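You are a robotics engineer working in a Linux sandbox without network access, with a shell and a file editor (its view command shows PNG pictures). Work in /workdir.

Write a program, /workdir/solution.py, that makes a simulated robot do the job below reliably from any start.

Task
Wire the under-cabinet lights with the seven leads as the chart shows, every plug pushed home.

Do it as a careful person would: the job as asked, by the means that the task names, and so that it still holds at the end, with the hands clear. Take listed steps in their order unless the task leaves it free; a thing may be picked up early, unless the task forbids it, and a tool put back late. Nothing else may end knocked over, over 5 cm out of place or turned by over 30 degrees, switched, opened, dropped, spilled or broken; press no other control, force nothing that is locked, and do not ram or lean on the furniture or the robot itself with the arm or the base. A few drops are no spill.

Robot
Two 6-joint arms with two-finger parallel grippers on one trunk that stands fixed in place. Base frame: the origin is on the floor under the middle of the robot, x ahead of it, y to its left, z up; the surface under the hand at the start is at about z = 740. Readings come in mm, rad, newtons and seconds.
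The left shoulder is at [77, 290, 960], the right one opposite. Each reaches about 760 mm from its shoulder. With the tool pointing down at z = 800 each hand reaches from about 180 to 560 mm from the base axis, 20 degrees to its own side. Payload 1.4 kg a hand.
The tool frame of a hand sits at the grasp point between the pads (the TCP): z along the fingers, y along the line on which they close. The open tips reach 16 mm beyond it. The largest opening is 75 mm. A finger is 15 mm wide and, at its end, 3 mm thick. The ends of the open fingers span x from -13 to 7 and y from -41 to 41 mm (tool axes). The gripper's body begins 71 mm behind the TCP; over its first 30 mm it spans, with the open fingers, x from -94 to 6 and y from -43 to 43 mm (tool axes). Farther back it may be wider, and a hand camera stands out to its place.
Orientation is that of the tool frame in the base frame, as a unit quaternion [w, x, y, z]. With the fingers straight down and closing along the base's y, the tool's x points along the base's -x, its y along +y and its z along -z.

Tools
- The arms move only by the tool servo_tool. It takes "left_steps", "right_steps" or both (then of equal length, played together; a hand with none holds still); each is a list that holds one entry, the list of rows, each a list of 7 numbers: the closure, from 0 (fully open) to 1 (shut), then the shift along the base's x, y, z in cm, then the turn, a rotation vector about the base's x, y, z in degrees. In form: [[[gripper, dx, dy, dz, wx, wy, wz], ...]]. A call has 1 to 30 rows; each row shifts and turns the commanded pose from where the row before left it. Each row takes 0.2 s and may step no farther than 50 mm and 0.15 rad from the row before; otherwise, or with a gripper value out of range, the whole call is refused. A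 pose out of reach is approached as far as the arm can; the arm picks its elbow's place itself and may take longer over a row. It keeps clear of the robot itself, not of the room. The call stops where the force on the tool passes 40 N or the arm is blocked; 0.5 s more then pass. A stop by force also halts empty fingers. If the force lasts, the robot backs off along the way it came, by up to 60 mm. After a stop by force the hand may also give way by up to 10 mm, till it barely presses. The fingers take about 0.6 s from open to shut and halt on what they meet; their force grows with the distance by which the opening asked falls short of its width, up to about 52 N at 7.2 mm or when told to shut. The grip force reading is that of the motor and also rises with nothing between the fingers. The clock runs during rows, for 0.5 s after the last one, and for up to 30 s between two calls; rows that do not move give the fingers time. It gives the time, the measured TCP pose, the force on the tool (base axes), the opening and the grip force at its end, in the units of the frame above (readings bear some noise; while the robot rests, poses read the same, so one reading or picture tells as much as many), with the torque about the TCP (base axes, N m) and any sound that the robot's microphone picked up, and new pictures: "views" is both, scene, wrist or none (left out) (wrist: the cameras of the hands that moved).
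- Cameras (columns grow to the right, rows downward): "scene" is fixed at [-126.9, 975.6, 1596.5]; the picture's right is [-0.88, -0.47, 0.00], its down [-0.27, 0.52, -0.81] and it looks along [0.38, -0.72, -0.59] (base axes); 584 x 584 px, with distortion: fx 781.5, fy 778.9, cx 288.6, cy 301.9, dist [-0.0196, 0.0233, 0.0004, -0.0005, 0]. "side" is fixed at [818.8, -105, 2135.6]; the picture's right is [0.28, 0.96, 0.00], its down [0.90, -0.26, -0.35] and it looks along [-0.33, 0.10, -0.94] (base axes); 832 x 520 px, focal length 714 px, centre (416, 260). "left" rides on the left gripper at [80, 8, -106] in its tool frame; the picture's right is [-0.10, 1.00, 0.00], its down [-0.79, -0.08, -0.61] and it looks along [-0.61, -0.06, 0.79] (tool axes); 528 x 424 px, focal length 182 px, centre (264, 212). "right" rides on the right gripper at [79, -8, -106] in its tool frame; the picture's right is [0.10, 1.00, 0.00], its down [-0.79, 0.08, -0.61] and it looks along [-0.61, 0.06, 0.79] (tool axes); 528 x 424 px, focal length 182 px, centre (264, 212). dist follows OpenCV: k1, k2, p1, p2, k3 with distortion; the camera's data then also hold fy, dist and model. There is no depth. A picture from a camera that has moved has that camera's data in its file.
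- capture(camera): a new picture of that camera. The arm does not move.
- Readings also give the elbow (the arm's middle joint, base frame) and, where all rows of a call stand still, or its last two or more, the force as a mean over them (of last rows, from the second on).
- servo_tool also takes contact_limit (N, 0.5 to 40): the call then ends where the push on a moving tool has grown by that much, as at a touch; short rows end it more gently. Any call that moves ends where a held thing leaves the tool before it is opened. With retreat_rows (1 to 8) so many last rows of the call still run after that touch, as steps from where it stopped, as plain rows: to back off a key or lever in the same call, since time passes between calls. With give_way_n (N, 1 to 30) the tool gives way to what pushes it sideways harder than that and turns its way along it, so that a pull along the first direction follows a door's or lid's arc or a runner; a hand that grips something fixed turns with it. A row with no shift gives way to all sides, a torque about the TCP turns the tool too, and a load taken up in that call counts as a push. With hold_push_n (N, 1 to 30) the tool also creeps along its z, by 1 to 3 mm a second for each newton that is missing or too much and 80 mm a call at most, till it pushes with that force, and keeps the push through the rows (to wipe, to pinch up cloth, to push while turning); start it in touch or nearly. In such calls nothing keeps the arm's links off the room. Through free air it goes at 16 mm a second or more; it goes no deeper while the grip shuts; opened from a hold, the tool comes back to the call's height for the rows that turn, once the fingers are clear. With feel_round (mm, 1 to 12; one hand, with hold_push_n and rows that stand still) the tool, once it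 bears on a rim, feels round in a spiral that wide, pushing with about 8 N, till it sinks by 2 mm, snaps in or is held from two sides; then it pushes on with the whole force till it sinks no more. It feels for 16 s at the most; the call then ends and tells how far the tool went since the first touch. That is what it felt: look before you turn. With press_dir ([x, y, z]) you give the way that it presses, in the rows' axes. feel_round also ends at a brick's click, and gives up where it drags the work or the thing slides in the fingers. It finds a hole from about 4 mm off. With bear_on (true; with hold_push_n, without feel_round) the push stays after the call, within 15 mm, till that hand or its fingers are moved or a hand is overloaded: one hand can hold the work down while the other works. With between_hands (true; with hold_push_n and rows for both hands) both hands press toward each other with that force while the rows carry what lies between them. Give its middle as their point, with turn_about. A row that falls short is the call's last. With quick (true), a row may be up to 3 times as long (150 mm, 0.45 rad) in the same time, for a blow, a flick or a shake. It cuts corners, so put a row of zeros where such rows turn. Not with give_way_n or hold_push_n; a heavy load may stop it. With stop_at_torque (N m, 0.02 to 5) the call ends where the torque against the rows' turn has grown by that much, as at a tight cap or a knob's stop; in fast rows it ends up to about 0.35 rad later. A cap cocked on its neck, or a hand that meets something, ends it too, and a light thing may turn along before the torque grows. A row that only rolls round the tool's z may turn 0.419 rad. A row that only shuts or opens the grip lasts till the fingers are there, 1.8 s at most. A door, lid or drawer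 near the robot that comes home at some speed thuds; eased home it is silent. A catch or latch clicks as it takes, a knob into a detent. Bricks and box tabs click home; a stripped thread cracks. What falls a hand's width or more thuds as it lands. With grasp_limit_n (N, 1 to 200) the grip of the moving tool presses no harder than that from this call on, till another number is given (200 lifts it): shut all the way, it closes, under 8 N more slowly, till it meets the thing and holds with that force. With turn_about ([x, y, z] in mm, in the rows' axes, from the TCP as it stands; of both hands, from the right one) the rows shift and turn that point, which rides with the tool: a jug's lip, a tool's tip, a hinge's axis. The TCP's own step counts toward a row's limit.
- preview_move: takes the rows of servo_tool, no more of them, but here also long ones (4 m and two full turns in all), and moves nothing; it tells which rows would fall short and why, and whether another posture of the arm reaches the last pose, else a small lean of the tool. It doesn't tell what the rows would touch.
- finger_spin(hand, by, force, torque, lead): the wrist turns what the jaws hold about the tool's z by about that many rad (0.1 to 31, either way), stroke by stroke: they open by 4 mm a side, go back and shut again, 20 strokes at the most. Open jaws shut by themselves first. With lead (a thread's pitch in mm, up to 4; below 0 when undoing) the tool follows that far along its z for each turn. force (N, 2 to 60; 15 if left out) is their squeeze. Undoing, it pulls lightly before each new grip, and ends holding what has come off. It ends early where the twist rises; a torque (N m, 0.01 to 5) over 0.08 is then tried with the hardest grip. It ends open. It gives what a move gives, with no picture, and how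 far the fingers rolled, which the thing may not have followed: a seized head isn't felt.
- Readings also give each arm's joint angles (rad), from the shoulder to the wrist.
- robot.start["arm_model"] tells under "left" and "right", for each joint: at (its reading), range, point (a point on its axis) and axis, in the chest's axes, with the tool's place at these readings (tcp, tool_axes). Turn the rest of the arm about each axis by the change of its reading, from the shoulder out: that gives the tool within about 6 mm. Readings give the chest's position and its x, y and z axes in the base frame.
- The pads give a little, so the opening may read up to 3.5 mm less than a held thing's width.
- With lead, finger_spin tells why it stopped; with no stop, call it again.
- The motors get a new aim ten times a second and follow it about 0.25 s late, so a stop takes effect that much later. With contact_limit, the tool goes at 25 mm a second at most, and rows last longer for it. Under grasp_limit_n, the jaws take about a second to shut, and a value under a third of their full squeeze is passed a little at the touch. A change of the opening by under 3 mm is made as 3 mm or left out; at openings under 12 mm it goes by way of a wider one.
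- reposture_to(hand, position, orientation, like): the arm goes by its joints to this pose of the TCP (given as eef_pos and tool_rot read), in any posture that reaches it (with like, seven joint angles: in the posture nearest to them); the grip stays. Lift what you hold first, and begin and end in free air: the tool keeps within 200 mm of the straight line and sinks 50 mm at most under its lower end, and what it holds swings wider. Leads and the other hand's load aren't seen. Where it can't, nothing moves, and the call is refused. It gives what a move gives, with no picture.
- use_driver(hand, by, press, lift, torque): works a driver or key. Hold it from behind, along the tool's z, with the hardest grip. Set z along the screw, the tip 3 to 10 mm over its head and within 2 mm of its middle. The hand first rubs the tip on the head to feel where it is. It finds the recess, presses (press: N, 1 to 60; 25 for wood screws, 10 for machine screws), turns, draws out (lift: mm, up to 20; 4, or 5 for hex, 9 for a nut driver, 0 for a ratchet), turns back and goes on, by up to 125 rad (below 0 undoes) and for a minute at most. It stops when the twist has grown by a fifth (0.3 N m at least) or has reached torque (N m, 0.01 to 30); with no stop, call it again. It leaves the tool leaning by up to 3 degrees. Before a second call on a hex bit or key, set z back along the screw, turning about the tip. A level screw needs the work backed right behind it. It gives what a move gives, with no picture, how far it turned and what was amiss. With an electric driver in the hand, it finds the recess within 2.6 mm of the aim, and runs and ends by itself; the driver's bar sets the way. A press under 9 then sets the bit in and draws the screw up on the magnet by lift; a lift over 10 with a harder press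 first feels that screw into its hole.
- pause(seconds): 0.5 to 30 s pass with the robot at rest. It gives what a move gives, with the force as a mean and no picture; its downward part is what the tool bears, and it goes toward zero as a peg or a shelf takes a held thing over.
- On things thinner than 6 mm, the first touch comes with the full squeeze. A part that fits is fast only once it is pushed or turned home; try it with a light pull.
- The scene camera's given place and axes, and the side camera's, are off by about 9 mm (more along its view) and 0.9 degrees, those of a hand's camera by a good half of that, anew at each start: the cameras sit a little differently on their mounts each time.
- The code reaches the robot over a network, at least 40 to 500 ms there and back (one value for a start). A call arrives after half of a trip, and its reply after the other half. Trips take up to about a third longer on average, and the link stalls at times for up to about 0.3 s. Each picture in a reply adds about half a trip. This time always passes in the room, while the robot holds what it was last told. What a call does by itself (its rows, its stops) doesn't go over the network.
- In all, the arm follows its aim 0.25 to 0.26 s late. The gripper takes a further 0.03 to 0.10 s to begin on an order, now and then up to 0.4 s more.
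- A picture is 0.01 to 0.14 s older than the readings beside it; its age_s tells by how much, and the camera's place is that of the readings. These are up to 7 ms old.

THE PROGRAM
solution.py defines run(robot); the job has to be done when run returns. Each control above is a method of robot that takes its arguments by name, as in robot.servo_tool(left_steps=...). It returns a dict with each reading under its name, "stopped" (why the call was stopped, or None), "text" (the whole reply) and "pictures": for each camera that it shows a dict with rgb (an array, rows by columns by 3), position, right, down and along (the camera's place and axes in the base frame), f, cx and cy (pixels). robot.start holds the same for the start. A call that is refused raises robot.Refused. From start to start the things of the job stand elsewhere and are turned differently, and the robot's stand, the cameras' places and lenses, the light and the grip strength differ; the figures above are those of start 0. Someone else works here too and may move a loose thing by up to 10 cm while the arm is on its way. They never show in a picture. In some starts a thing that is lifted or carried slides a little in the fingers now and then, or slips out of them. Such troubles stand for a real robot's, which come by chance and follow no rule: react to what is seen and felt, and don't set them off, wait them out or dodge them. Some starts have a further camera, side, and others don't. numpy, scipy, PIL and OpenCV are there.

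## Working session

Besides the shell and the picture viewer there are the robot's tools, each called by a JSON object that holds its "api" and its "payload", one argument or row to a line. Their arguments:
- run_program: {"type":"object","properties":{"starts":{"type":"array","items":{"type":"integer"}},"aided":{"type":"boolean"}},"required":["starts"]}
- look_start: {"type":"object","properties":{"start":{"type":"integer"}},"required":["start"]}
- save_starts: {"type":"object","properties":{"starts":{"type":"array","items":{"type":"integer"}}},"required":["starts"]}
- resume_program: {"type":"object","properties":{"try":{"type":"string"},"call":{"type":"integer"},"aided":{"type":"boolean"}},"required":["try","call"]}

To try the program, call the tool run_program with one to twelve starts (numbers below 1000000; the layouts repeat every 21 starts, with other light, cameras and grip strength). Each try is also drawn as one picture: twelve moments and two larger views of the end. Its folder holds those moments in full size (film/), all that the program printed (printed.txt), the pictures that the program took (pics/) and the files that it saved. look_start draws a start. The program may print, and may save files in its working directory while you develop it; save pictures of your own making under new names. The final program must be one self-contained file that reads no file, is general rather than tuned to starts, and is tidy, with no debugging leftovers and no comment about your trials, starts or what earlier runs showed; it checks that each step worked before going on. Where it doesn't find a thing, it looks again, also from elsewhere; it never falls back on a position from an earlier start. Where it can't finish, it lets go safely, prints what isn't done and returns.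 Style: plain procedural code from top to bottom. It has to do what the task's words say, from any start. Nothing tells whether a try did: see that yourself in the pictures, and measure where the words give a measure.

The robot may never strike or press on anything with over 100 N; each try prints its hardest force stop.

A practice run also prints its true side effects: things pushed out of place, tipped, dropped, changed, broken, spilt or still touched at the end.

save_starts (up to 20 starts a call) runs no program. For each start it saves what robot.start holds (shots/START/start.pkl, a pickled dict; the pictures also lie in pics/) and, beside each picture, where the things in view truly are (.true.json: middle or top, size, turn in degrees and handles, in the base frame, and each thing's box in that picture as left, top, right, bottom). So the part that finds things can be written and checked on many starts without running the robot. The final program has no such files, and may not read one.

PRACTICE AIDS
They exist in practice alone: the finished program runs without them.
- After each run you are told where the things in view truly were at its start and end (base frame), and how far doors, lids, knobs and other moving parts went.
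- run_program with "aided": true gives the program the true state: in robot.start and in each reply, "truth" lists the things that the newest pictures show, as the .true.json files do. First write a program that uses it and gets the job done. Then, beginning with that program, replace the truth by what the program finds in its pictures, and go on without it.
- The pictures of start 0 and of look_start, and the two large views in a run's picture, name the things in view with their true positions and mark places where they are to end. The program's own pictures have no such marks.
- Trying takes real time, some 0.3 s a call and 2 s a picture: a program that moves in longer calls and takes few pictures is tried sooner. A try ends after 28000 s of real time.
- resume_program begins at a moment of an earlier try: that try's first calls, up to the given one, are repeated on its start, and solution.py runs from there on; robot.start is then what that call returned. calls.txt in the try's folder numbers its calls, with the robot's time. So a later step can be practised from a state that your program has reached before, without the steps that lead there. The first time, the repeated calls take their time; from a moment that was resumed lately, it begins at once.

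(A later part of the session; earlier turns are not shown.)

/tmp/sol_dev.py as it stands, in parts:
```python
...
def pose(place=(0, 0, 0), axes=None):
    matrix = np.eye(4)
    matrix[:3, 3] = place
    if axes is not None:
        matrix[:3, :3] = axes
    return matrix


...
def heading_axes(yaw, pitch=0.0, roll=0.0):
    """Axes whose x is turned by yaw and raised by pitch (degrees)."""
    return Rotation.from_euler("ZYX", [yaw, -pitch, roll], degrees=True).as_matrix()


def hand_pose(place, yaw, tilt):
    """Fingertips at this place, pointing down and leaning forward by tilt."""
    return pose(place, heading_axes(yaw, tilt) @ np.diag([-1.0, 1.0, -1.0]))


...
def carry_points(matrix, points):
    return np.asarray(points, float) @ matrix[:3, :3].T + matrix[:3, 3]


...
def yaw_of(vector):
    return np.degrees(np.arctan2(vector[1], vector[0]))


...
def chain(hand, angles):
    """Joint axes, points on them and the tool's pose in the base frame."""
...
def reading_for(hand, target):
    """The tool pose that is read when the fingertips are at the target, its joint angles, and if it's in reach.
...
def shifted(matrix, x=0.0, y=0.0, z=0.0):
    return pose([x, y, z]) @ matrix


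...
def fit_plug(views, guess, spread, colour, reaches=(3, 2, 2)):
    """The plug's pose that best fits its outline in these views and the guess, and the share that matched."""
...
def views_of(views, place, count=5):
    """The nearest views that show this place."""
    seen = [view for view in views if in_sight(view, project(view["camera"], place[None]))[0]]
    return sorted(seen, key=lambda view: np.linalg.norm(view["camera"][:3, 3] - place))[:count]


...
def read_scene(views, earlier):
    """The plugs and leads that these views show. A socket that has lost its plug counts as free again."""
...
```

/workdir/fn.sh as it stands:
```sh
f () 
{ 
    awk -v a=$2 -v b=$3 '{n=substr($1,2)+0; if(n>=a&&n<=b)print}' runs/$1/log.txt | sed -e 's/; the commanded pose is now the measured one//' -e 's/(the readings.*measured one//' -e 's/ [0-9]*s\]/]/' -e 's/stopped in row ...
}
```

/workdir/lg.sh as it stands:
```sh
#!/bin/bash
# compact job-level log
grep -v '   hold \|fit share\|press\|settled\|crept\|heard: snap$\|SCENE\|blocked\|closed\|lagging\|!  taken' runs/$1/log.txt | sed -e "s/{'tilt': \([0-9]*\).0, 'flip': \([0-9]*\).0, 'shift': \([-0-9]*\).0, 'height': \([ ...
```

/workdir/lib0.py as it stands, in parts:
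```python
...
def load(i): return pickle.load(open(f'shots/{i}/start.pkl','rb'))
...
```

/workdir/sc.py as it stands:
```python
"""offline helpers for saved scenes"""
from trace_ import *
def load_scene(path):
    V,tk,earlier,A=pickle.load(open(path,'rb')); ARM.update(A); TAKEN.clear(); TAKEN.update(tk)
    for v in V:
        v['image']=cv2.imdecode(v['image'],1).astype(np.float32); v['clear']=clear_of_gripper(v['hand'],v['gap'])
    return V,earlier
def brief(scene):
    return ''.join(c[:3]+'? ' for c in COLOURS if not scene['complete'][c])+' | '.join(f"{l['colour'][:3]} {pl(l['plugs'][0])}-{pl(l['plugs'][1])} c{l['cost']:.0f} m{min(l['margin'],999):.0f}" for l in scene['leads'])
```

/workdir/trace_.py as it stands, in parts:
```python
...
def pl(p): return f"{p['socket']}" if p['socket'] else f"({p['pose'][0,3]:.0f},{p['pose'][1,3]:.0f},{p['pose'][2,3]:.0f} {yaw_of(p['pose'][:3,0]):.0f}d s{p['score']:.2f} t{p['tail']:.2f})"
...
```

View /workdir/v/a.png

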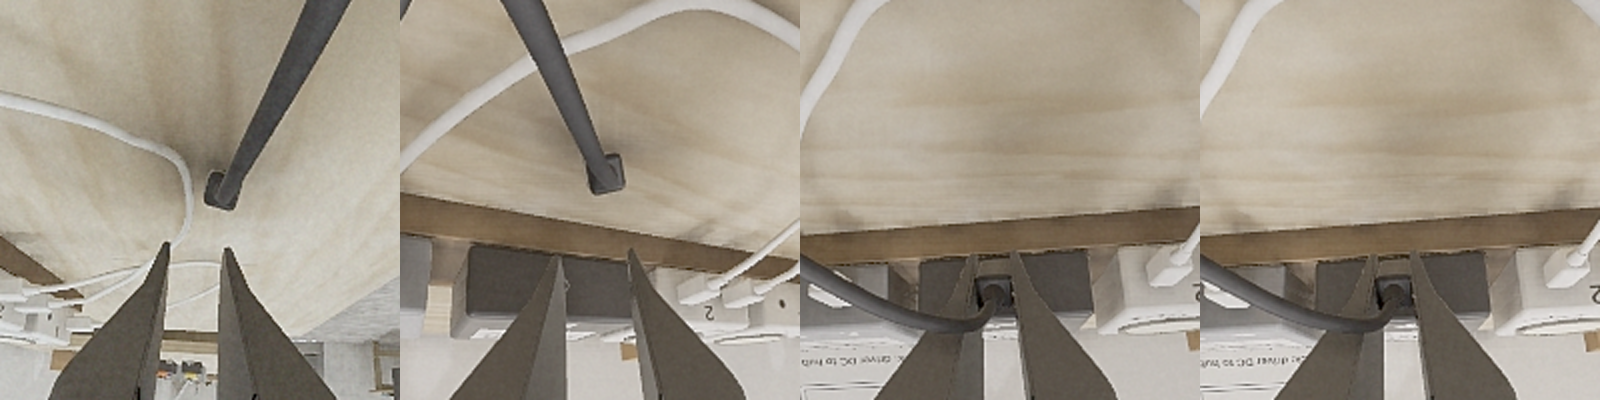

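```bash
cd /workdir; grep -h 'fit share' runs/029_*/log.txt runs/023_*/log.txt | grep truth | sed -e 's/.*truth//' | python -c "
import sys,re,numpy as np
T=np.array([[float(x) for x in re.findall(r'-?[\d.]+',l)] for l in sys.stdin]); print(len(T)); print(np.round(T[(np.abs(T[:,4]-90)>2.5)|(T[:,2]>8.5)],0).tolist())"; cat > t24.py <<'EOF'
from sc import *
import glob
def leaning(plug,pitch):
    """nose-down by pitch, resting on front edge or pin"""
    M=pose(plug[:3,3],heading_axes(yaw_of(plug[:3,0]),pitch)); low=carry_points(M,[(11,0,-6.5),(-11,0,-6.5),(22,0,-2.7),(0,0,-7)])[:,2].min(); return shifted(M,z=-low)
for f in ['029_start29/scene22','029_start29/scene21','029_start29/scene17','029_start29/scene09','029_start27/scene05']:
    V,earlier=load_scene(f'runs/{f}.pkl'); sc=read_scene(V,earlier); print(f)
    for p in sc['plugs']:
        if p['socket']: continue
        out=[]
        for pi in (0,-12,-24,-36):
            M,s=fit_plug(views_of(V,p['pose'][:3,3]),leaning(p['pose'],pi),LYING,p['colour']); out.append(f"{s:.2f}({np.degrees(np.arcsin(M[2,0])):.0f},{M[2,3]:.0f})")
        M,s=fit_plug(views_of(V,p['pose'][:3,3]),p['pose'],np.diag(np.r_[3,3,3,.04,.3,.15]**2),p['colour'],(3,3,2,2))
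        print('  ',p['colour'],pl(p),*out,f"free {s:.2f}({np.degrees(np.arcsin(M[2,0])):.0f},{M[2,3]:.0f})")
EOF
python t24.py
```

```text
157
[[-84.0, 455.0, 8.0, 1.0, 87.0], [-79.0, 304.0, 8.0, 27.0, 85.0], [-89.0, 380.0, 8.0, 41.0, 87.0], [-85.0, 285.0, 9.0, 50.0, 79.0], [-38.0, 1.0, 8.0, 42.0, 86.0], [-54.0, 376.0, 69.0, 0.0, 66.0], [-56.0, 240.0, 70.0, 0.0, 65.0], [-54.0, 63.0, 69.0, 1.0, 65.0], [-56.0, 278.0, 69.0, 1.0, 66.0], [-59.0, -327.0, 70.0, 0.0, 65.0], [-56.0, -268.0, 70.0, 0.0, 66.0], [-37.0, -25.0, 8.0, 161.0, 94.0], [-57.0, -56.0, 71.0, 180.0, 67.0], [-83.0, -129.0, 9.0, 82.0, 80.0], [-81.0, -168.0, 9.0, 107.0, 79.0], [-74.0, -170.0, 10.0, 114.0, 77.0], [-57.0, -228.0, 72.0, 180.0, 57.0], [-58.0, -228.0, 72.0, 180.0, 62.0], [-58.0, -228.0, 71.0, 180.0, 62.0], [-58.0, -228.0, 72.0, 180.0, 62.0], [-51.0, -142.0, 68.0, 1.0, 65.0], [-51.0, -19.0, 72.0, 1.0, 65.0], [-84.0, 238.0, 69.0, 0.0, 67.0], [-75.0, 372.0, 72.0, 1.0, 67.0], [-75.0, -326.0, 73.0, 1.0, 67.0], [-75.0, -326.0, 73.0, 1.0, 70.0], [-73.0, -268.0, 73.0, 1.0, 68.0], [-76.0, -58.0, 75.0, 0.0, 68.0], [-77.0, -58.0, 74.0, 1.0, 69.0], [-73.0, -230.0, 73.0, 1.0, 67.0], [-111.0, -16.0, 68.0, 1.0, 82.0], [-71.0, -143.0, 76.0, 2.0, 67.0], [-73.0, 280.0, 72.0, 1.0, 67.0], [-72.0, 64.0, 71.0, 1.0, 68.0], [-71.0, 243.0, 69.0, 0.0, 66.0], [-75.0, 376.0, 69.0, 0.0, 65.0], [-74.0, 62.0, 67.0, 0.0, 64.0], [-72.0, 280.0, 70.0, 1.0, 65.0], [-73.0, -230.0, 67.0, 0.0, 65.0], [-73.0, -59.0, 67.0, 0.0, 65.0], [-67.0, -322.0, 69.0, -1.0, 66.0], [-65.0, -266.0, 71.0, 0.0, 66.0], [-61.0, -143.0, 72.0, -1.0, 68.0], [-64.0, -18.0, 73.0, 0.0, 67.0], [-71.0, 244.0, 69.0, 0.0, 64.0], [-72.0, 378.0, 68.0, 1.0, 66.0], [-69.0, -266.0, 67.0, 0.0, 64.0], [-132.0, -180.0, 8.0, 159.0, 93.0], [-69.0, -320.0, 67.0, -90.0, 66.0], [-68.0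, 62.0, 67.0, 0.0, 66.0], [-70.0, 281.0, 66.0, 1.0, 65.0], [-69.0, -226.0, 68.0, 0.0, 65.0], [-70.0, -54.0, 68.0, 1.0, 66.0], [-68.0, -16.0, 68.0, 1.0, 66.0], [-66.0, -140.0, 66.0, 1.0, 66.0]]
029_start29/scene22
   black (-70,142,8 31d s1.12 t0.01) 0.42(1,9) 0.51(-14,11) 0.88(-30,13) 0.93(-36,14) free 0.60(-14,13)
029_start29/scene21
   black (-155,145,8 84d s1.20 t0.27) 0.55(-0,8) 0.64(-15,9) 0.78(-31,12) 0.85(-37,14) free 0.60(-4,9)
029_start29/scene17
   black (-176,179,7 137d s1.32 t0.57) 0.92(-0,7) 0.91(-5,7) 0.61(-19,8) 0.40(-38,12) free 0.91(0,7)
029_start29/scene09
   white (-169,84,7 22d s1.41 t0.29) 0.88(-2,7) 0.87(-6,7) 0.73(-20,9) 0.38(-36,13) free 0.88(-2,7)
   white (-52,-106,7 -4d s1.33 t0.50) 0.70(1,7) 0.62(-6,7) 0.46(-26,11) 0.41(-35,15) free 0.71(1,7)
   white (-193,138,8 23d s1.26 t0.28) 0.78(-1,8) 0.76(-6,8) 0.39(-24,10) 0.33(-35,14) free 0.80(-2,8)
   blue (-89,84,6 -26d s1.50 t0.62) 0.94(0,6) 0.94(-5,7) 0.59(-22,8) 0.41(-34,12) free 0.94(-0,6)
   blue (-116,30,6 -26d s1.46 t0.46) 0.87(0,6) 0.82(-6,7) 0.57(-23,9) 0.44(-32,12) free 0.85(1,6)
   black (-145,-538,7 -27d s1.53 t0.57) 0.93(-0,7) 0.92(-12,8) 0.82(-24,11) 0.67(-37,15) free 0.94(-1,5)
   black (-103,-501,7 14d s1.43 t0.44) 0.90(-1,7) 0.89(-9,7) 0.57(-24,10) 0.24(-37,15) free 0.89(-3,6)
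029_start27/scene05
   white (-53,174,7 30d s1.50 t0.66) 0.89(-0,7) 0.88(-5,7) 0.52(-23,10) 0.42(-35,13) free 0.87(-1,7)
   white (-81,227,7 30d s1.46 t0.56) 0.82(-0,7) 0.82(-3,7) 0.50(-20,9) 0.28(-36,14) free 0.83(-0,7)
   white (-59,-103,7 -29d s1.43 t0.65) 0.78(0,7) 0.79(-5,7) 0.43(-29,11) 0.34(-34,14) free 0.78(1,7)
   white (-182,330,7 26d s1.41 t0.45) 0.82(0,7) 0.85(-7,7) 0.61(-22,10) 0.28(-35,15) free 0.83(0,7)
   white (-47,-59,7 -1d s1.37 t0.49) 0.70(-1,7) 0.68(-8,7) 0.42(-26,10) 0.38(-35,15) free 0.70(-1,7)
   white (-155,276,7 26d s1.37 t0.47) 0.90(-0,7) 0.89(-8,7) 0.61(-23,9) 0.46(-37,13) free 0.88(-0,7)
   white (-47,-2,6 -1d s1.33 t0.55) 0.66(0,6) 0.63(-9,7) 0.45(-26,10) 0.38(-34,14) free 0.66(0,6)
   white (-89,-156,7 -30d s1.31 t0.57) 0.64(-0,7) 0.59(-11,8) 0.50(-25,11) 0.46(-35,14) free 0.64(-1,7)
   blue (-94,55,7 -2d s1.46 t0.50) 0.96(-0,7) 0.93(-8,7) 0.70(-21,9) 0.52(-34,12) free 0.97(-1,7)
   blue (-93,116,6 -1d s1.45 t0.64) 0.96(-1,6) 0.93(-6,7) 0.63(-20,8) 0.41(-36,13) free 0.96(-1,6)
   black (-103,-502,7 -1d s1.46 t0.37) 0.90(0,7) 0.85(-10,8) 0.61(-22,11) 0.34(-38,14) free 0.90(0,7)
   black (-123,-558,7 91d s0.83 t0.08) 0.30(0,7) 0.26(-11,8) 0.16(-24,11) 0.21(-36,15) free 0.34(-0,7)
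```

```bash
cd /workdir; for s in 27 46; do echo == $s; ./lg.sh 029_start$s 80 | sed -e 's/ ; poor view [a-z]* ([0-9, ]*)//g' -e 's/ ; noway[^;]*//g' | cut -c1-230; done
```

```text
== 27

12 black (-80,-304,6 10d) -> ASIDE ; r t35 f0 s-2 h3.0 g27 r4.0 ; lay [-100.0, -500.0 0d] 
33 white (-136,-381,7 -16d) -> 4 OUT ; r ; OK 
62 white (-139,-459,6 -60d) -> 5 IN ; r ; MISSED ; MISSED ; LOOSE ; plug_in 5 IN FAILED ; lay [-110.0, -419.0 0d] 
112 white (-85,-428,7 -25d) -> 5 IN ; r ; OK 
138 white (-89,-156,7 -30d) -> 4 IN lift ; r ; land [-115.0, -252.8 45d] ; OK 
168 white (-95,-246,7 27d) -> 3 OUT ; r ; MISSED ; OK 
201 white (-45,-4,7 22d) -> hub B ; r ; OK 
229 white (-40,-90,7 17d) -> 3 IN ; r t40 f0 s-7 h3.0 g27 r0.1 ; OK 
256 blue (-94,55,6 -3d) -> touch switch lift ; r ; land [-165.0, -57.0 45d] ; OK 
285 blue (-161,-48,7 62d) -> hub SWITCH ; l ; OK 
314 white (-182,330,7 26d) -> ASIDE ; l t35 f0 s-2 h3.0 g27 r4.0 ; lay [-100.0, 450.0 0d] 
335 white (-52,175,7 31d) -> hub A ; l ; OK 
363 white (-81,226,7 42d) -> 2 IN ; l ; MISSED ; MISSED ; REGRIP ; OK 
416 white (-100,453,8 -1d) -> 2 OUT lift ; l ; land [-115.0, 313.0 45d] ; MISSED ; OK; noway white (-70,273,7 63d) -> 1 IN 
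470 draw_out 2 OUT True; noway white (-54,246,6 -15d) -> 1 IN ; ! stopped in row 15 (left hand): the force on the tool changed by as muc 
495 draw_out 2 OUT True; noway white (-54,247,7 -15d) -> 1 IN 
519 draw_out 2 OUT True; noway white (-93,266,8 -18d) -> 1 IN 
542 draw_out 2 OUT True ; ! stopped in row 5 (left hand): the held thing left the tool; noway white (-102,256,8 2d) -> 1 IN 
569 draw_out 2 OUT True; noway white (-103,255,8 9d) -> 1 IN 
593 draw_out 2 OUT True; noway white (-102,255,8 8d) -> 1 IN 
616 draw_out 2 OUT True; noway white (-103,255,8 9d) -> 1 IN 
640 draw_out 2 OUT True 
647 white (-95,303,7 27d) -> 1 IN ; l t35 f0 s6 h6.5 g27 r1.2 gap 12.7 ; lay [-110.0, 382.6 0d] 
666 white (-106,378,7 41d) -> 1 IN ; l ; REGRIP ; OK 
== 46

12 white (-112,-378,7 2d) -> 4 OUT ; r ; BAD HOLD ; plug_in 4 OUT FAILED ; lay [-110.0, -358.0 0d] ; ! stopped in row 4 (right hand): the force on the tool passed its limit a 
29 white (-111,-357,7 5d) -> 4 OUT ; r ; MISSED ; MISSED ; OK 
72 white (-87,-459,7 -32d) -> 5 IN ; r ; OK 
100 black (-89,-191,7 -19d) -> ASIDE ; l t35 f0 s-2 h3.0 g27 r4.0 ; lay [-100.0, 450.0 0d] 
121 white (-153,-183,7 9d) -> 4 IN lift ; r ; land [-115.0, -252.8 45d] ; OK 
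151 white (-124,-236,7 42d) -> 3 OUT ; r ; OK 
176 white (-65,-107,7 7d) -> 3 IN ; r ; OK 
203 white (-70,-57,7 49d) -> hub B ; r ; OK 
228 blue (-123,22,6 14d) -> touch switch lift ; r ; land [-165.0, -57.0 45d] ; OK 
258 blue (-163,-47,7 65d) -> hub SWITCH ; r ; OK; noway white (-156,287,7 -6d) -> ASIDE 
286 white (-72,175,7 -23d) -> hub A ; l ; OK 
313 white (-60,205,7 33d) -> 2 IN ; l ; REGRIP ; plug_in 2 IN FAILED 
347 white (-23,245,7 29d) -> 2 IN ; l gap 26.7 FAILED 
355 white (-23,245,7 28d) -> 2 IN ; l gap 26.6 FAILED; noway white (-23,245,7 28d) -> 2 IN 
371 draw_out hub A True; noway white (-23,245,7 28d) -> 2 IN 
386 draw_out hub A True; noway white (-23,245,7 28d) -> 2 IN 
401 draw_out hub A True; noway white (-23,245,7 29d) -> 2 IN 
418 draw_out hub A True; noway white (-23,245,7 29d) -> 2 IN 
433 draw_out hub A True; noway white (-23,245,7 29d) -> 2 IN 
450 draw_out hub A True; noway white (-24,245,7 29d) -> 2 IN 
465 draw_out hub A True; noway white (-23,245,7 29d) -> 2 IN 
480 draw_out hub A True; noway white (-23,245,7 29d) -> 2 IN 
495 draw_out hub A True 
```

```bash
cd /workdir; for s in 28 31; do echo == $s; ./lg.sh 029_start$s 80 | sed -e 's/ ; poor view [a-z]* ([0-9, ]*)//g' -e 's/ ; noway[^;]*//g' | cut -c1-230 | head -12; done; cat sm.py
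```

```text
== 28

12 white (-113,-404,7 15d) -> 4 OUT ; r ; MISSED ; MISSED ; MISSED ; plug_in 4 OUT FAILED ; lay [-110.0, -364.4 0d] 
53 white (-108,-363,7 6d) -> 4 OUT ; r ; MISSED ; REGRIP ; plug_in 4 OUT FAILED 
97 white (-23,-369,7 -11d) -> 4 OUT ; r gap 26.7 FAILED 
105 white (-86,-466,6 -32d) -> 5 IN ; r gap 26.7 FAILED 
113 white (-142,-124,7 40d) -> 4 IN lift ; r t35 f0 s-5 h3.0 g21 r2.2 gap 20.9 FAILED 
121 white (-165,-70,7 41d) -> 4 IN lift ; r gap 26.7 FAILED 
129 white (-23,-370,7 -11d) -> 4 OUT ; ! stopped in row 11 (right hand): the force on the tool passed its limit ; r gap 26.7 FAILED 
139 white (-86,-466,7 -32d) -> 5 IN ; r ; OK 
167 white (-41,-372,7 -7d) -> 4 OUT ; r ; MISSED ; MISSED ; REGRIP ; plug_in 4 OUT FAILED; noway white (-21,-370,7 -4d) -> 4 OUT 
224 draw_out 5 IN True; noway white (-22,-370,7 -3d) -> 4 OUT 
239 draw_out 5 IN True; noway white (-22,-370,7 -4d) -> 4 OUT 
== 31
; poor view left (10, 90) 
14 white (-72,-427,7 17d) -> 4 OUT ; r ; OK 
40 white (-52,-477,7 -21d) -> 5 IN ; r ; MISSED ; REGRIP ; ! stopped in row 9 (right hand): the force on the tool passed its limit a ; ! stopped in row 8 (right hand): the force on the tool passed its limit a ; BAD HOLD ; plug_in 
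88 white (-58,-446,7 -22d) -> 5 IN ; r gap 26.7 FAILED 
96 white (-59,-446,6 -22d) -> 5 IN ; r gap 26.7 FAILED; noway white (-58,-446,7 -22d) -> 5 IN 
112 draw_out 4 OUT True; noway white (-58,-446,7 -22d) -> 5 IN 
131 draw_out 4 OUT True; noway white (-58,-446,7 -22d) -> 5 IN 
146 draw_out 4 OUT True; noway white (-58,-446,7 -21d) -> 5 IN 
161 draw_out 4 OUT True; noway white (-58,-446,7 -22d) -> 5 IN 
176 draw_out 4 OUT True; noway white (-58,-446,7 -22d) -> 5 IN 
191 draw_out 4 OUT True; noway white (-58,-446,7 -22d) -> 5 IN 
206 draw_out 4 OUT True; noway white (-58,-446,7 -22d) -> 5 IN 
import sys,cv2,numpy as np
run=sys.argv[1]; ims=[]
for n in sys.argv[2:]:
    im=cv2.imread(f'/workdir/runs/{run}/scene{int(n):02}.png')[:440]; im=cv2.resize(im,None,fx=.62,fy=.62,interpolation=cv2.INTER_AREA); cv2.putText(im,n,(5,20),0,.7,(255,255,255),2); ims.append(im)
if len(ims)%2: ims.append(ims[0]*0)
cv2.imwrite('/workdir/v/a.png',np.vstack([np.hstack(ims[i:i+2]) for i in range(0,len(ims),2)]))
```

```bash
cd /workdir; grep -n -B6 -A4 'OUT OF REACH' runs/029_start30/log.txt | cut -c1-210 | head -30; . ./fn.sh; f 029_start46 12 22 200; python - <<'EOF'
from sc import *
import glob
ARM.update(pickle.load(open(sorted(glob.glob('runs/029_start30/state*.pkl'))[3],'rb'))[0])
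print(np.array(ARM['right']['model']['range'])[JOINTS].T, ARM['right']['errors'][:3])
for h in HANDS:
  for y in (-147,-60,-20,20,60,152):
    t=hand_pose([-19,y,38],0,35); tool,a,ok=reading_for(h,t); axes,points,tool=chain(h,a)
    yl=np.cross(axes, carry_points(tool, [7.4, 0, 13.5]) + [0, 0, 4] - points)[:, 0] / 1000 / S.STIFFNESS
    print(h,y,ok,a,a+25*yl)
EOF
```

```text
215-[469 900s]   ! stopped in row 10 (right hand): the arm was blocked; the commanded pose is now the measured one
216-[469 900s]     press 25.0 0.0 pin [2.6, -0.3, 0.3] ypr [1.2, -2.8, -1.2] F [-1.7, -0.4, 0.8] gap 13.1
217-[470 902s]   ! stopped in row 10 (right hand): the arm was blocked; the commanded pose is now the measured one
218-[470 902s]     press 27.0 0.0 pin [2.4, -0.5, 0.5] ypr [0.8, -3.0, -0.9] F [-0.7, 0.9, -3.1] gap 13.1
219-[471 904s]     press -2 -4 pin [2.2, -0.3, -0.0] ypr [0.3, -0.4, -2.1] F [-1.1, 0.8, 6.9] gap 13.1
220-[472 905s]     press 0 0 pin [3.6, -0.7, 0.8] ypr [-0.0, -0.3, -1.9] F [-6.5, -0.8, 4.3] gap 13.1
221:[473 907s]   OUT OF REACH an: row 1 (row 1: the arm can't take that pose from this posture; short by 0.0 mm and 0.087 rad)
222-[476 909s]     settled 4.4 [3.0, 0.3, 3.2]
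223-[477 911s]   REGRIP
224-[478 914s]   !  heard: snap
225-[478 914s]     press 21.0 0.0 pin [16.6, 0.4, 3.3] ypr [0.3, -1.9, -1.6] F [-2.5, -0.1, 4.6] gap 13.1
226-[479 915s]     press -2 -4 pin [15.3, 0.5, 1.8] ypr [0.5, -2.5, -1.7] F [-2.1, -0.4, 2.2] gap 13.1
227-[480 916s]     press 0 0 pin [16.7, 0.4, 2.6] ypr [0.4, -2.3, -1.4] F [-7.5, -0.2, 5.0] gap 13.1
228-[480 916s]   plug_in hub SWITCH ok
229:[483 920s]   OUT OF REACH an: row 4 (row 4: the arm can't take that pose from this posture; short by 11.0 mm and 0.07 rad)
230-[488 923s]   poor view right (25, 173)
231-[495 934s]   poor view right (11, 120)
232-[497 934s] SCENE 15  
233-[497 934s] JOB white (-99,294,7 11d s1.48 t0.53) -> 2 OUT b1.6
[12] SCENE 1  
[12] JOB white (-112,-378,7 2d s1.25 t0.53) -> 4 OUT b0.0
[13]     fit share 0.89 moved [-1.1, -0.3, 0.0, -0.6, -0.3, -0.7] [-113.1, -378.3, 6.5] ypr [1.2, -0.3, -1.2] 
[16]     settled 0.6 [0.5, -0.2, 0.3]
[17]     closed right [-117.7, -378.8, 2.4] ypr [-178.8, -35.3, 180.0]
[17]   take right {'tilt': 35.0, 'flip': 0.0, 'shift': -5.0, 'height': 3.0, 'gap': 27.0, 'room': 4.0, 'worth': 4.0} [-6.2, 0.0, -0.7] ang 35.5
[18]     hold [-6.2, 0.0, -0.7] ang 35.5 -> [-2.3, -0.2, 3.0] ang 60.2 [-119.9, -367.9, 54.6] ypr [0.7, -54.6, 0.6] 
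[18]   BAD HOLD
[18]   plug_in 4 OUT FAILED
[18]   lay [-110.0, -358.0, 7.0] ypr [0.0, -0.0, 0.0]
[20]   ! r 4 (right hand): the force on the tool passed its limit at 48 N (the readings are from after the stop)
[[-2.58 -1.54  0.03 -1.54  0.03 -2.06]
 [ 3.02  2.06  3.05  1.54  3.11  2.06]] [-567.98   48.75 -741.28]
left -147 False [0.87 1.51 0.55 0.89 1.98 0.7 ] [0.75 1.45 0.49 0.49 2.3  0.69]
left -60 False [0.77 1.5  0.55 1.   1.95 0.66] [0.67 1.44 0.48 0.55 2.25 0.66]
left -20 True [0.72 1.19 0.75 0.67 1.93 0.61] [0.6  1.15 0.68 0.23 2.18 0.61]
left 20 True [0.66 1.03 1.06 0.49 1.9  0.56] [0.56 0.99 0.99 0.03 2.14 0.56]
left 60 True [0.6  0.92 1.28 0.37 1.87 0.5 ] [ 0.51  0.88  1.19 -0.11  2.09  0.5 ]
left 152 True [0.43 0.75 1.61 0.17 1.79 0.35] [ 0.37  0.71  1.51 -0.36  1.94  0.35]
right -147 True [0.24 0.73 1.69 0.17 1.68 0.15] [ 0.2   0.67  1.57 -0.41  1.77  0.15]
right -60 True [0.42 0.83 1.5  0.29 1.78 0.31] [ 0.36  0.77  1.39 -0.25  1.93  0.3 ]
right -20 True [0.49 0.89 1.37 0.37 1.82 0.37] [ 0.42  0.84  1.27 -0.16  1.99  0.37]
right 20 True [0.56 0.98 1.2  0.47 1.85 0.43] [ 0.48  0.93  1.11 -0.04  2.05  0.43]
right 60 True [0.62 1.09 0.98 0.6  1.88 0.49] [0.53 1.04 0.9  0.11 2.11 0.49]
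right 152 False [0.75 1.54 0.55 1.1  1.94 0.61] [0.66 1.47 0.48 0.65 2.25 0.59]
```

```bash
cd /workdir; python - <<'EOF'
import re,glob
for f in sorted(glob.glob('runs/029_*/log.txt')):
    out=[];cur=None
    for l in open(f):
        m=re.search(r'pin \[(.*?)\]',l); p=m and eval(m[1])
        if 'crept' in l: cur=f"{p[0]:.0f}"; out.append(cur)
        elif 'press 14.0' in l: out[-1]+=f">{p[0]:.0f}({p[1]:.0f},{p[2]:.0f})"
        elif re.search(r'press (17|21|25|27|31)',l): out[-1]+=f" {l.split('press ')[1][:2]}:{p[0]:.0f}"
        elif 'snap' in l: out[-1]+='*'
        elif 'MISSED' in l: out[-1]+=' M'
        elif 'REGRIP' in l: out[-1]+=' R'
        elif '! stopped' in l and out: out[-1]+='!' if 'blocked' in l else '!F'
    print(f[10:17],' | '.join(out))
EOF
```

```text
tart27/ -1>1(-2,-2) 17:2 21:2! 25:3* 27:7 | -0 M | 1>-6(0,-10) M | 1>2(-0,-4) 17:4 21:4! 25:1! 27:1 | -0>3(-1,2) 17:5* 21:9 | 0>4(1,-2)* 17:8 | -1 M | -0>3(0,-1)* 17:7 | -1>2(2,-1)* 17:8 | 1>4(2,-0)* 17:8 | 3>11(2,1)* 17:15 | 2>6(-3,-0) 17:9 21:10* 25:14 | -0>2(-1,0) 17:5* 21:8 | -0 M | -1 M | 1>2(1,-3) 17:4 21:4 25:5! 27:4 R 21:7* 27:12 | -1 M | -0>2(-1,1)* 17:7!F!F | 2>2(2,-4) 17:4 21:4 25:4 27:5 R* 21:8
tart28/ -1 M | -1 M | -2 M | -0 M | 1>0(2,-3) 17:4 21:4 25:4! 27:-15 R!F | -0>1(0,-2) 17:3 21:4* 25:6 | -1 M | -1 M | -0>2(1,-3) 17:2 21:3 25:3! 27:-16 R
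tart29/ 1>3(-2,-2) 17:5* 21:8 | 2>4(1,-3) 17:6 21:6 25:8* 27:9 | -1>0(-2,-1) 17:3* 21:6 | -1>-0(-3,-1) 17:3* 21:6 | 0>3(-2,1)* 17:7 | -1>1(-2,0) 17:2* 21:7 | 0*>6(2,1) | -1>1(0,-0) 17:4* 21:7 | 2>6(1,-1) 17:9 21:10! 25:9* 27:14 | -1>4(1,0)* 17:10 | -1>2(2,1)* 17:7 | -2 M | 0>4(-1,-2)* 17:8 | -2>1(0,0)* 17:7 | 3>-5(2,-5) M | 4>-5(2,-4) M | 5>-3(3,0) 17:5 21:4! 25:-5!F 27:-8 R!F!F
tart30/ -1>2(-2,1)* 17:7 | -2>0(-0,-0) 17:2* 21:6 | 1>3(-0,-1)* 17:8 | -2>-1(2,1) 17:1 21:1* 25:5 | -1 M | -1 M | -0 M | -1 M | -1 M | -1 M | -3 M | -2 M | -2 M | -2 M | -1 M | -2 M | -1 M | -0 M | -1 M | -1>1(-2,1) 17:3 21:3* 25:7 | -2*>4(-3,2) | 0>4(2,-1) 17:6 21:7* 25:10 | -2>0(1,-0) 17:3 21:3! 25:3! 27:2 R* 21:17 | -1 M | -0 M | -0 M | 0>3(0,-2) 17:5 21:6* 25:9 | -1 M | -0 M | -0 M | -2 M | -0>2(-2,-2) 17:4* 21:7 | -1>-0(-4,0)* 17:7 | -1 M | -0>2(-1,2) 17:4 21:4! 25:4* 27:7 | 0>2(3,-1) 17:7* 21:8 | 2>5(-2,-0)* 17:10
tart31/ 1>3(0,-1)* 17:8 | -0 M | 0>1(-1,-3) 17:3 21:3 25:4! 27:1 R 21:5!F 27:-15!F 31:-11
tart38/ 1>3(2,-3) 17:5 21:7* 25:9 | 0>2(1,-2) 17:3 21:4 25:4! 27:4 R 21:5* 27:7 | -0 M | 0>-1(-2,-3) 17:1 21:2 25:3 27:3 R* 21:8 | 1>2(-1,-4) 17:4 21:5 25:5! 27:4 R* 21:8 | -1 M | -0>3(0,2)* 17:8 | -2 M | 1*>6(2,1) | -0>2(1,1)* 17:7 | -0*>6(1,1) | 2>6(2,-0) 17:9* 21:13 | 2>6(-2,-0)* 17:14 | 1>4(-1,-1)* 17:10 | 0>1(0,-4) 17:2 21:2! 25:2! 27:2 R 21:5! 27:4! 31:3 | 1>2(-1,-2) 17:4 21:4! 25:4! 27:4 R* 21:7 | 1>2(1,-0) 17:6* 21:8 | 2>6(-0,2) 17:8 21:8! 25:6! 27:7 R 21:8! 27:6! 31:4 | 1>5(-0,-0) 17:9 21:9! 25:7!F 27:6 R 21:8! 27:6! 31:2 | 1>5(0,-0)* 17:10
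tart43/ 2>2(-1,-3) 17:3 21:3 25:4! 27:1 R 21:6!F 27:3! 31:-9 | 2>2(0,-5) 17:3!F 21:-10! 25:-12!F 27:-9 R | 0>3(0,-2)!F 17:4 21:4! 25:4! 27:4 R* 21:9 | 1>-13(0,-10) M | 2>-17(-0,-15) M | 2>-19(2,-18) M | -0>1(-0,-1) 17:3 21:5* 25:8 | -0>2(-1,1)* 17:8 | 0>2(-2,1) 17:6* 21:8 | 1>4(0,0)* 17:9 | -0>2(-1,1) 17:4 21:4* 25:7 | -1>1(2,0) 17:4* 21:7 | -1>2(-0,0)* 17:7 | 3>11(2,0)* 17:15 | 1>4(2,-0)* 17:12 | 1>2(-2,-1) 17:4* 21:8 | 3>-10(-1,-10) M | 2>1(-0,-4) 17:6 21:6 25:6! 27:4 R* 21:12 | 2*>7(-3,0) | 1>3(-3,-1) 17:5 21:6* 25:10
tart46/ -2 M | -2 M | 0>3(-1,1)* 17:8 | 0>2(-3,-3) 17:4 21:4* 25:6 | 0>2(-1,1) 17:4 21:5* 25:8 | -1>2(1,1)* 17:7 | 1>3(1,-1)* 17:8 | -1>2(2,-0)* 17:8 | 2>7(2,-0)* 17:14 | 0>4(2,0)* 17:11 | -1>1(-2,0)* 17:8 | 1>2(0,-3) 17:4 21:4 25:4! 27:-15 R
```

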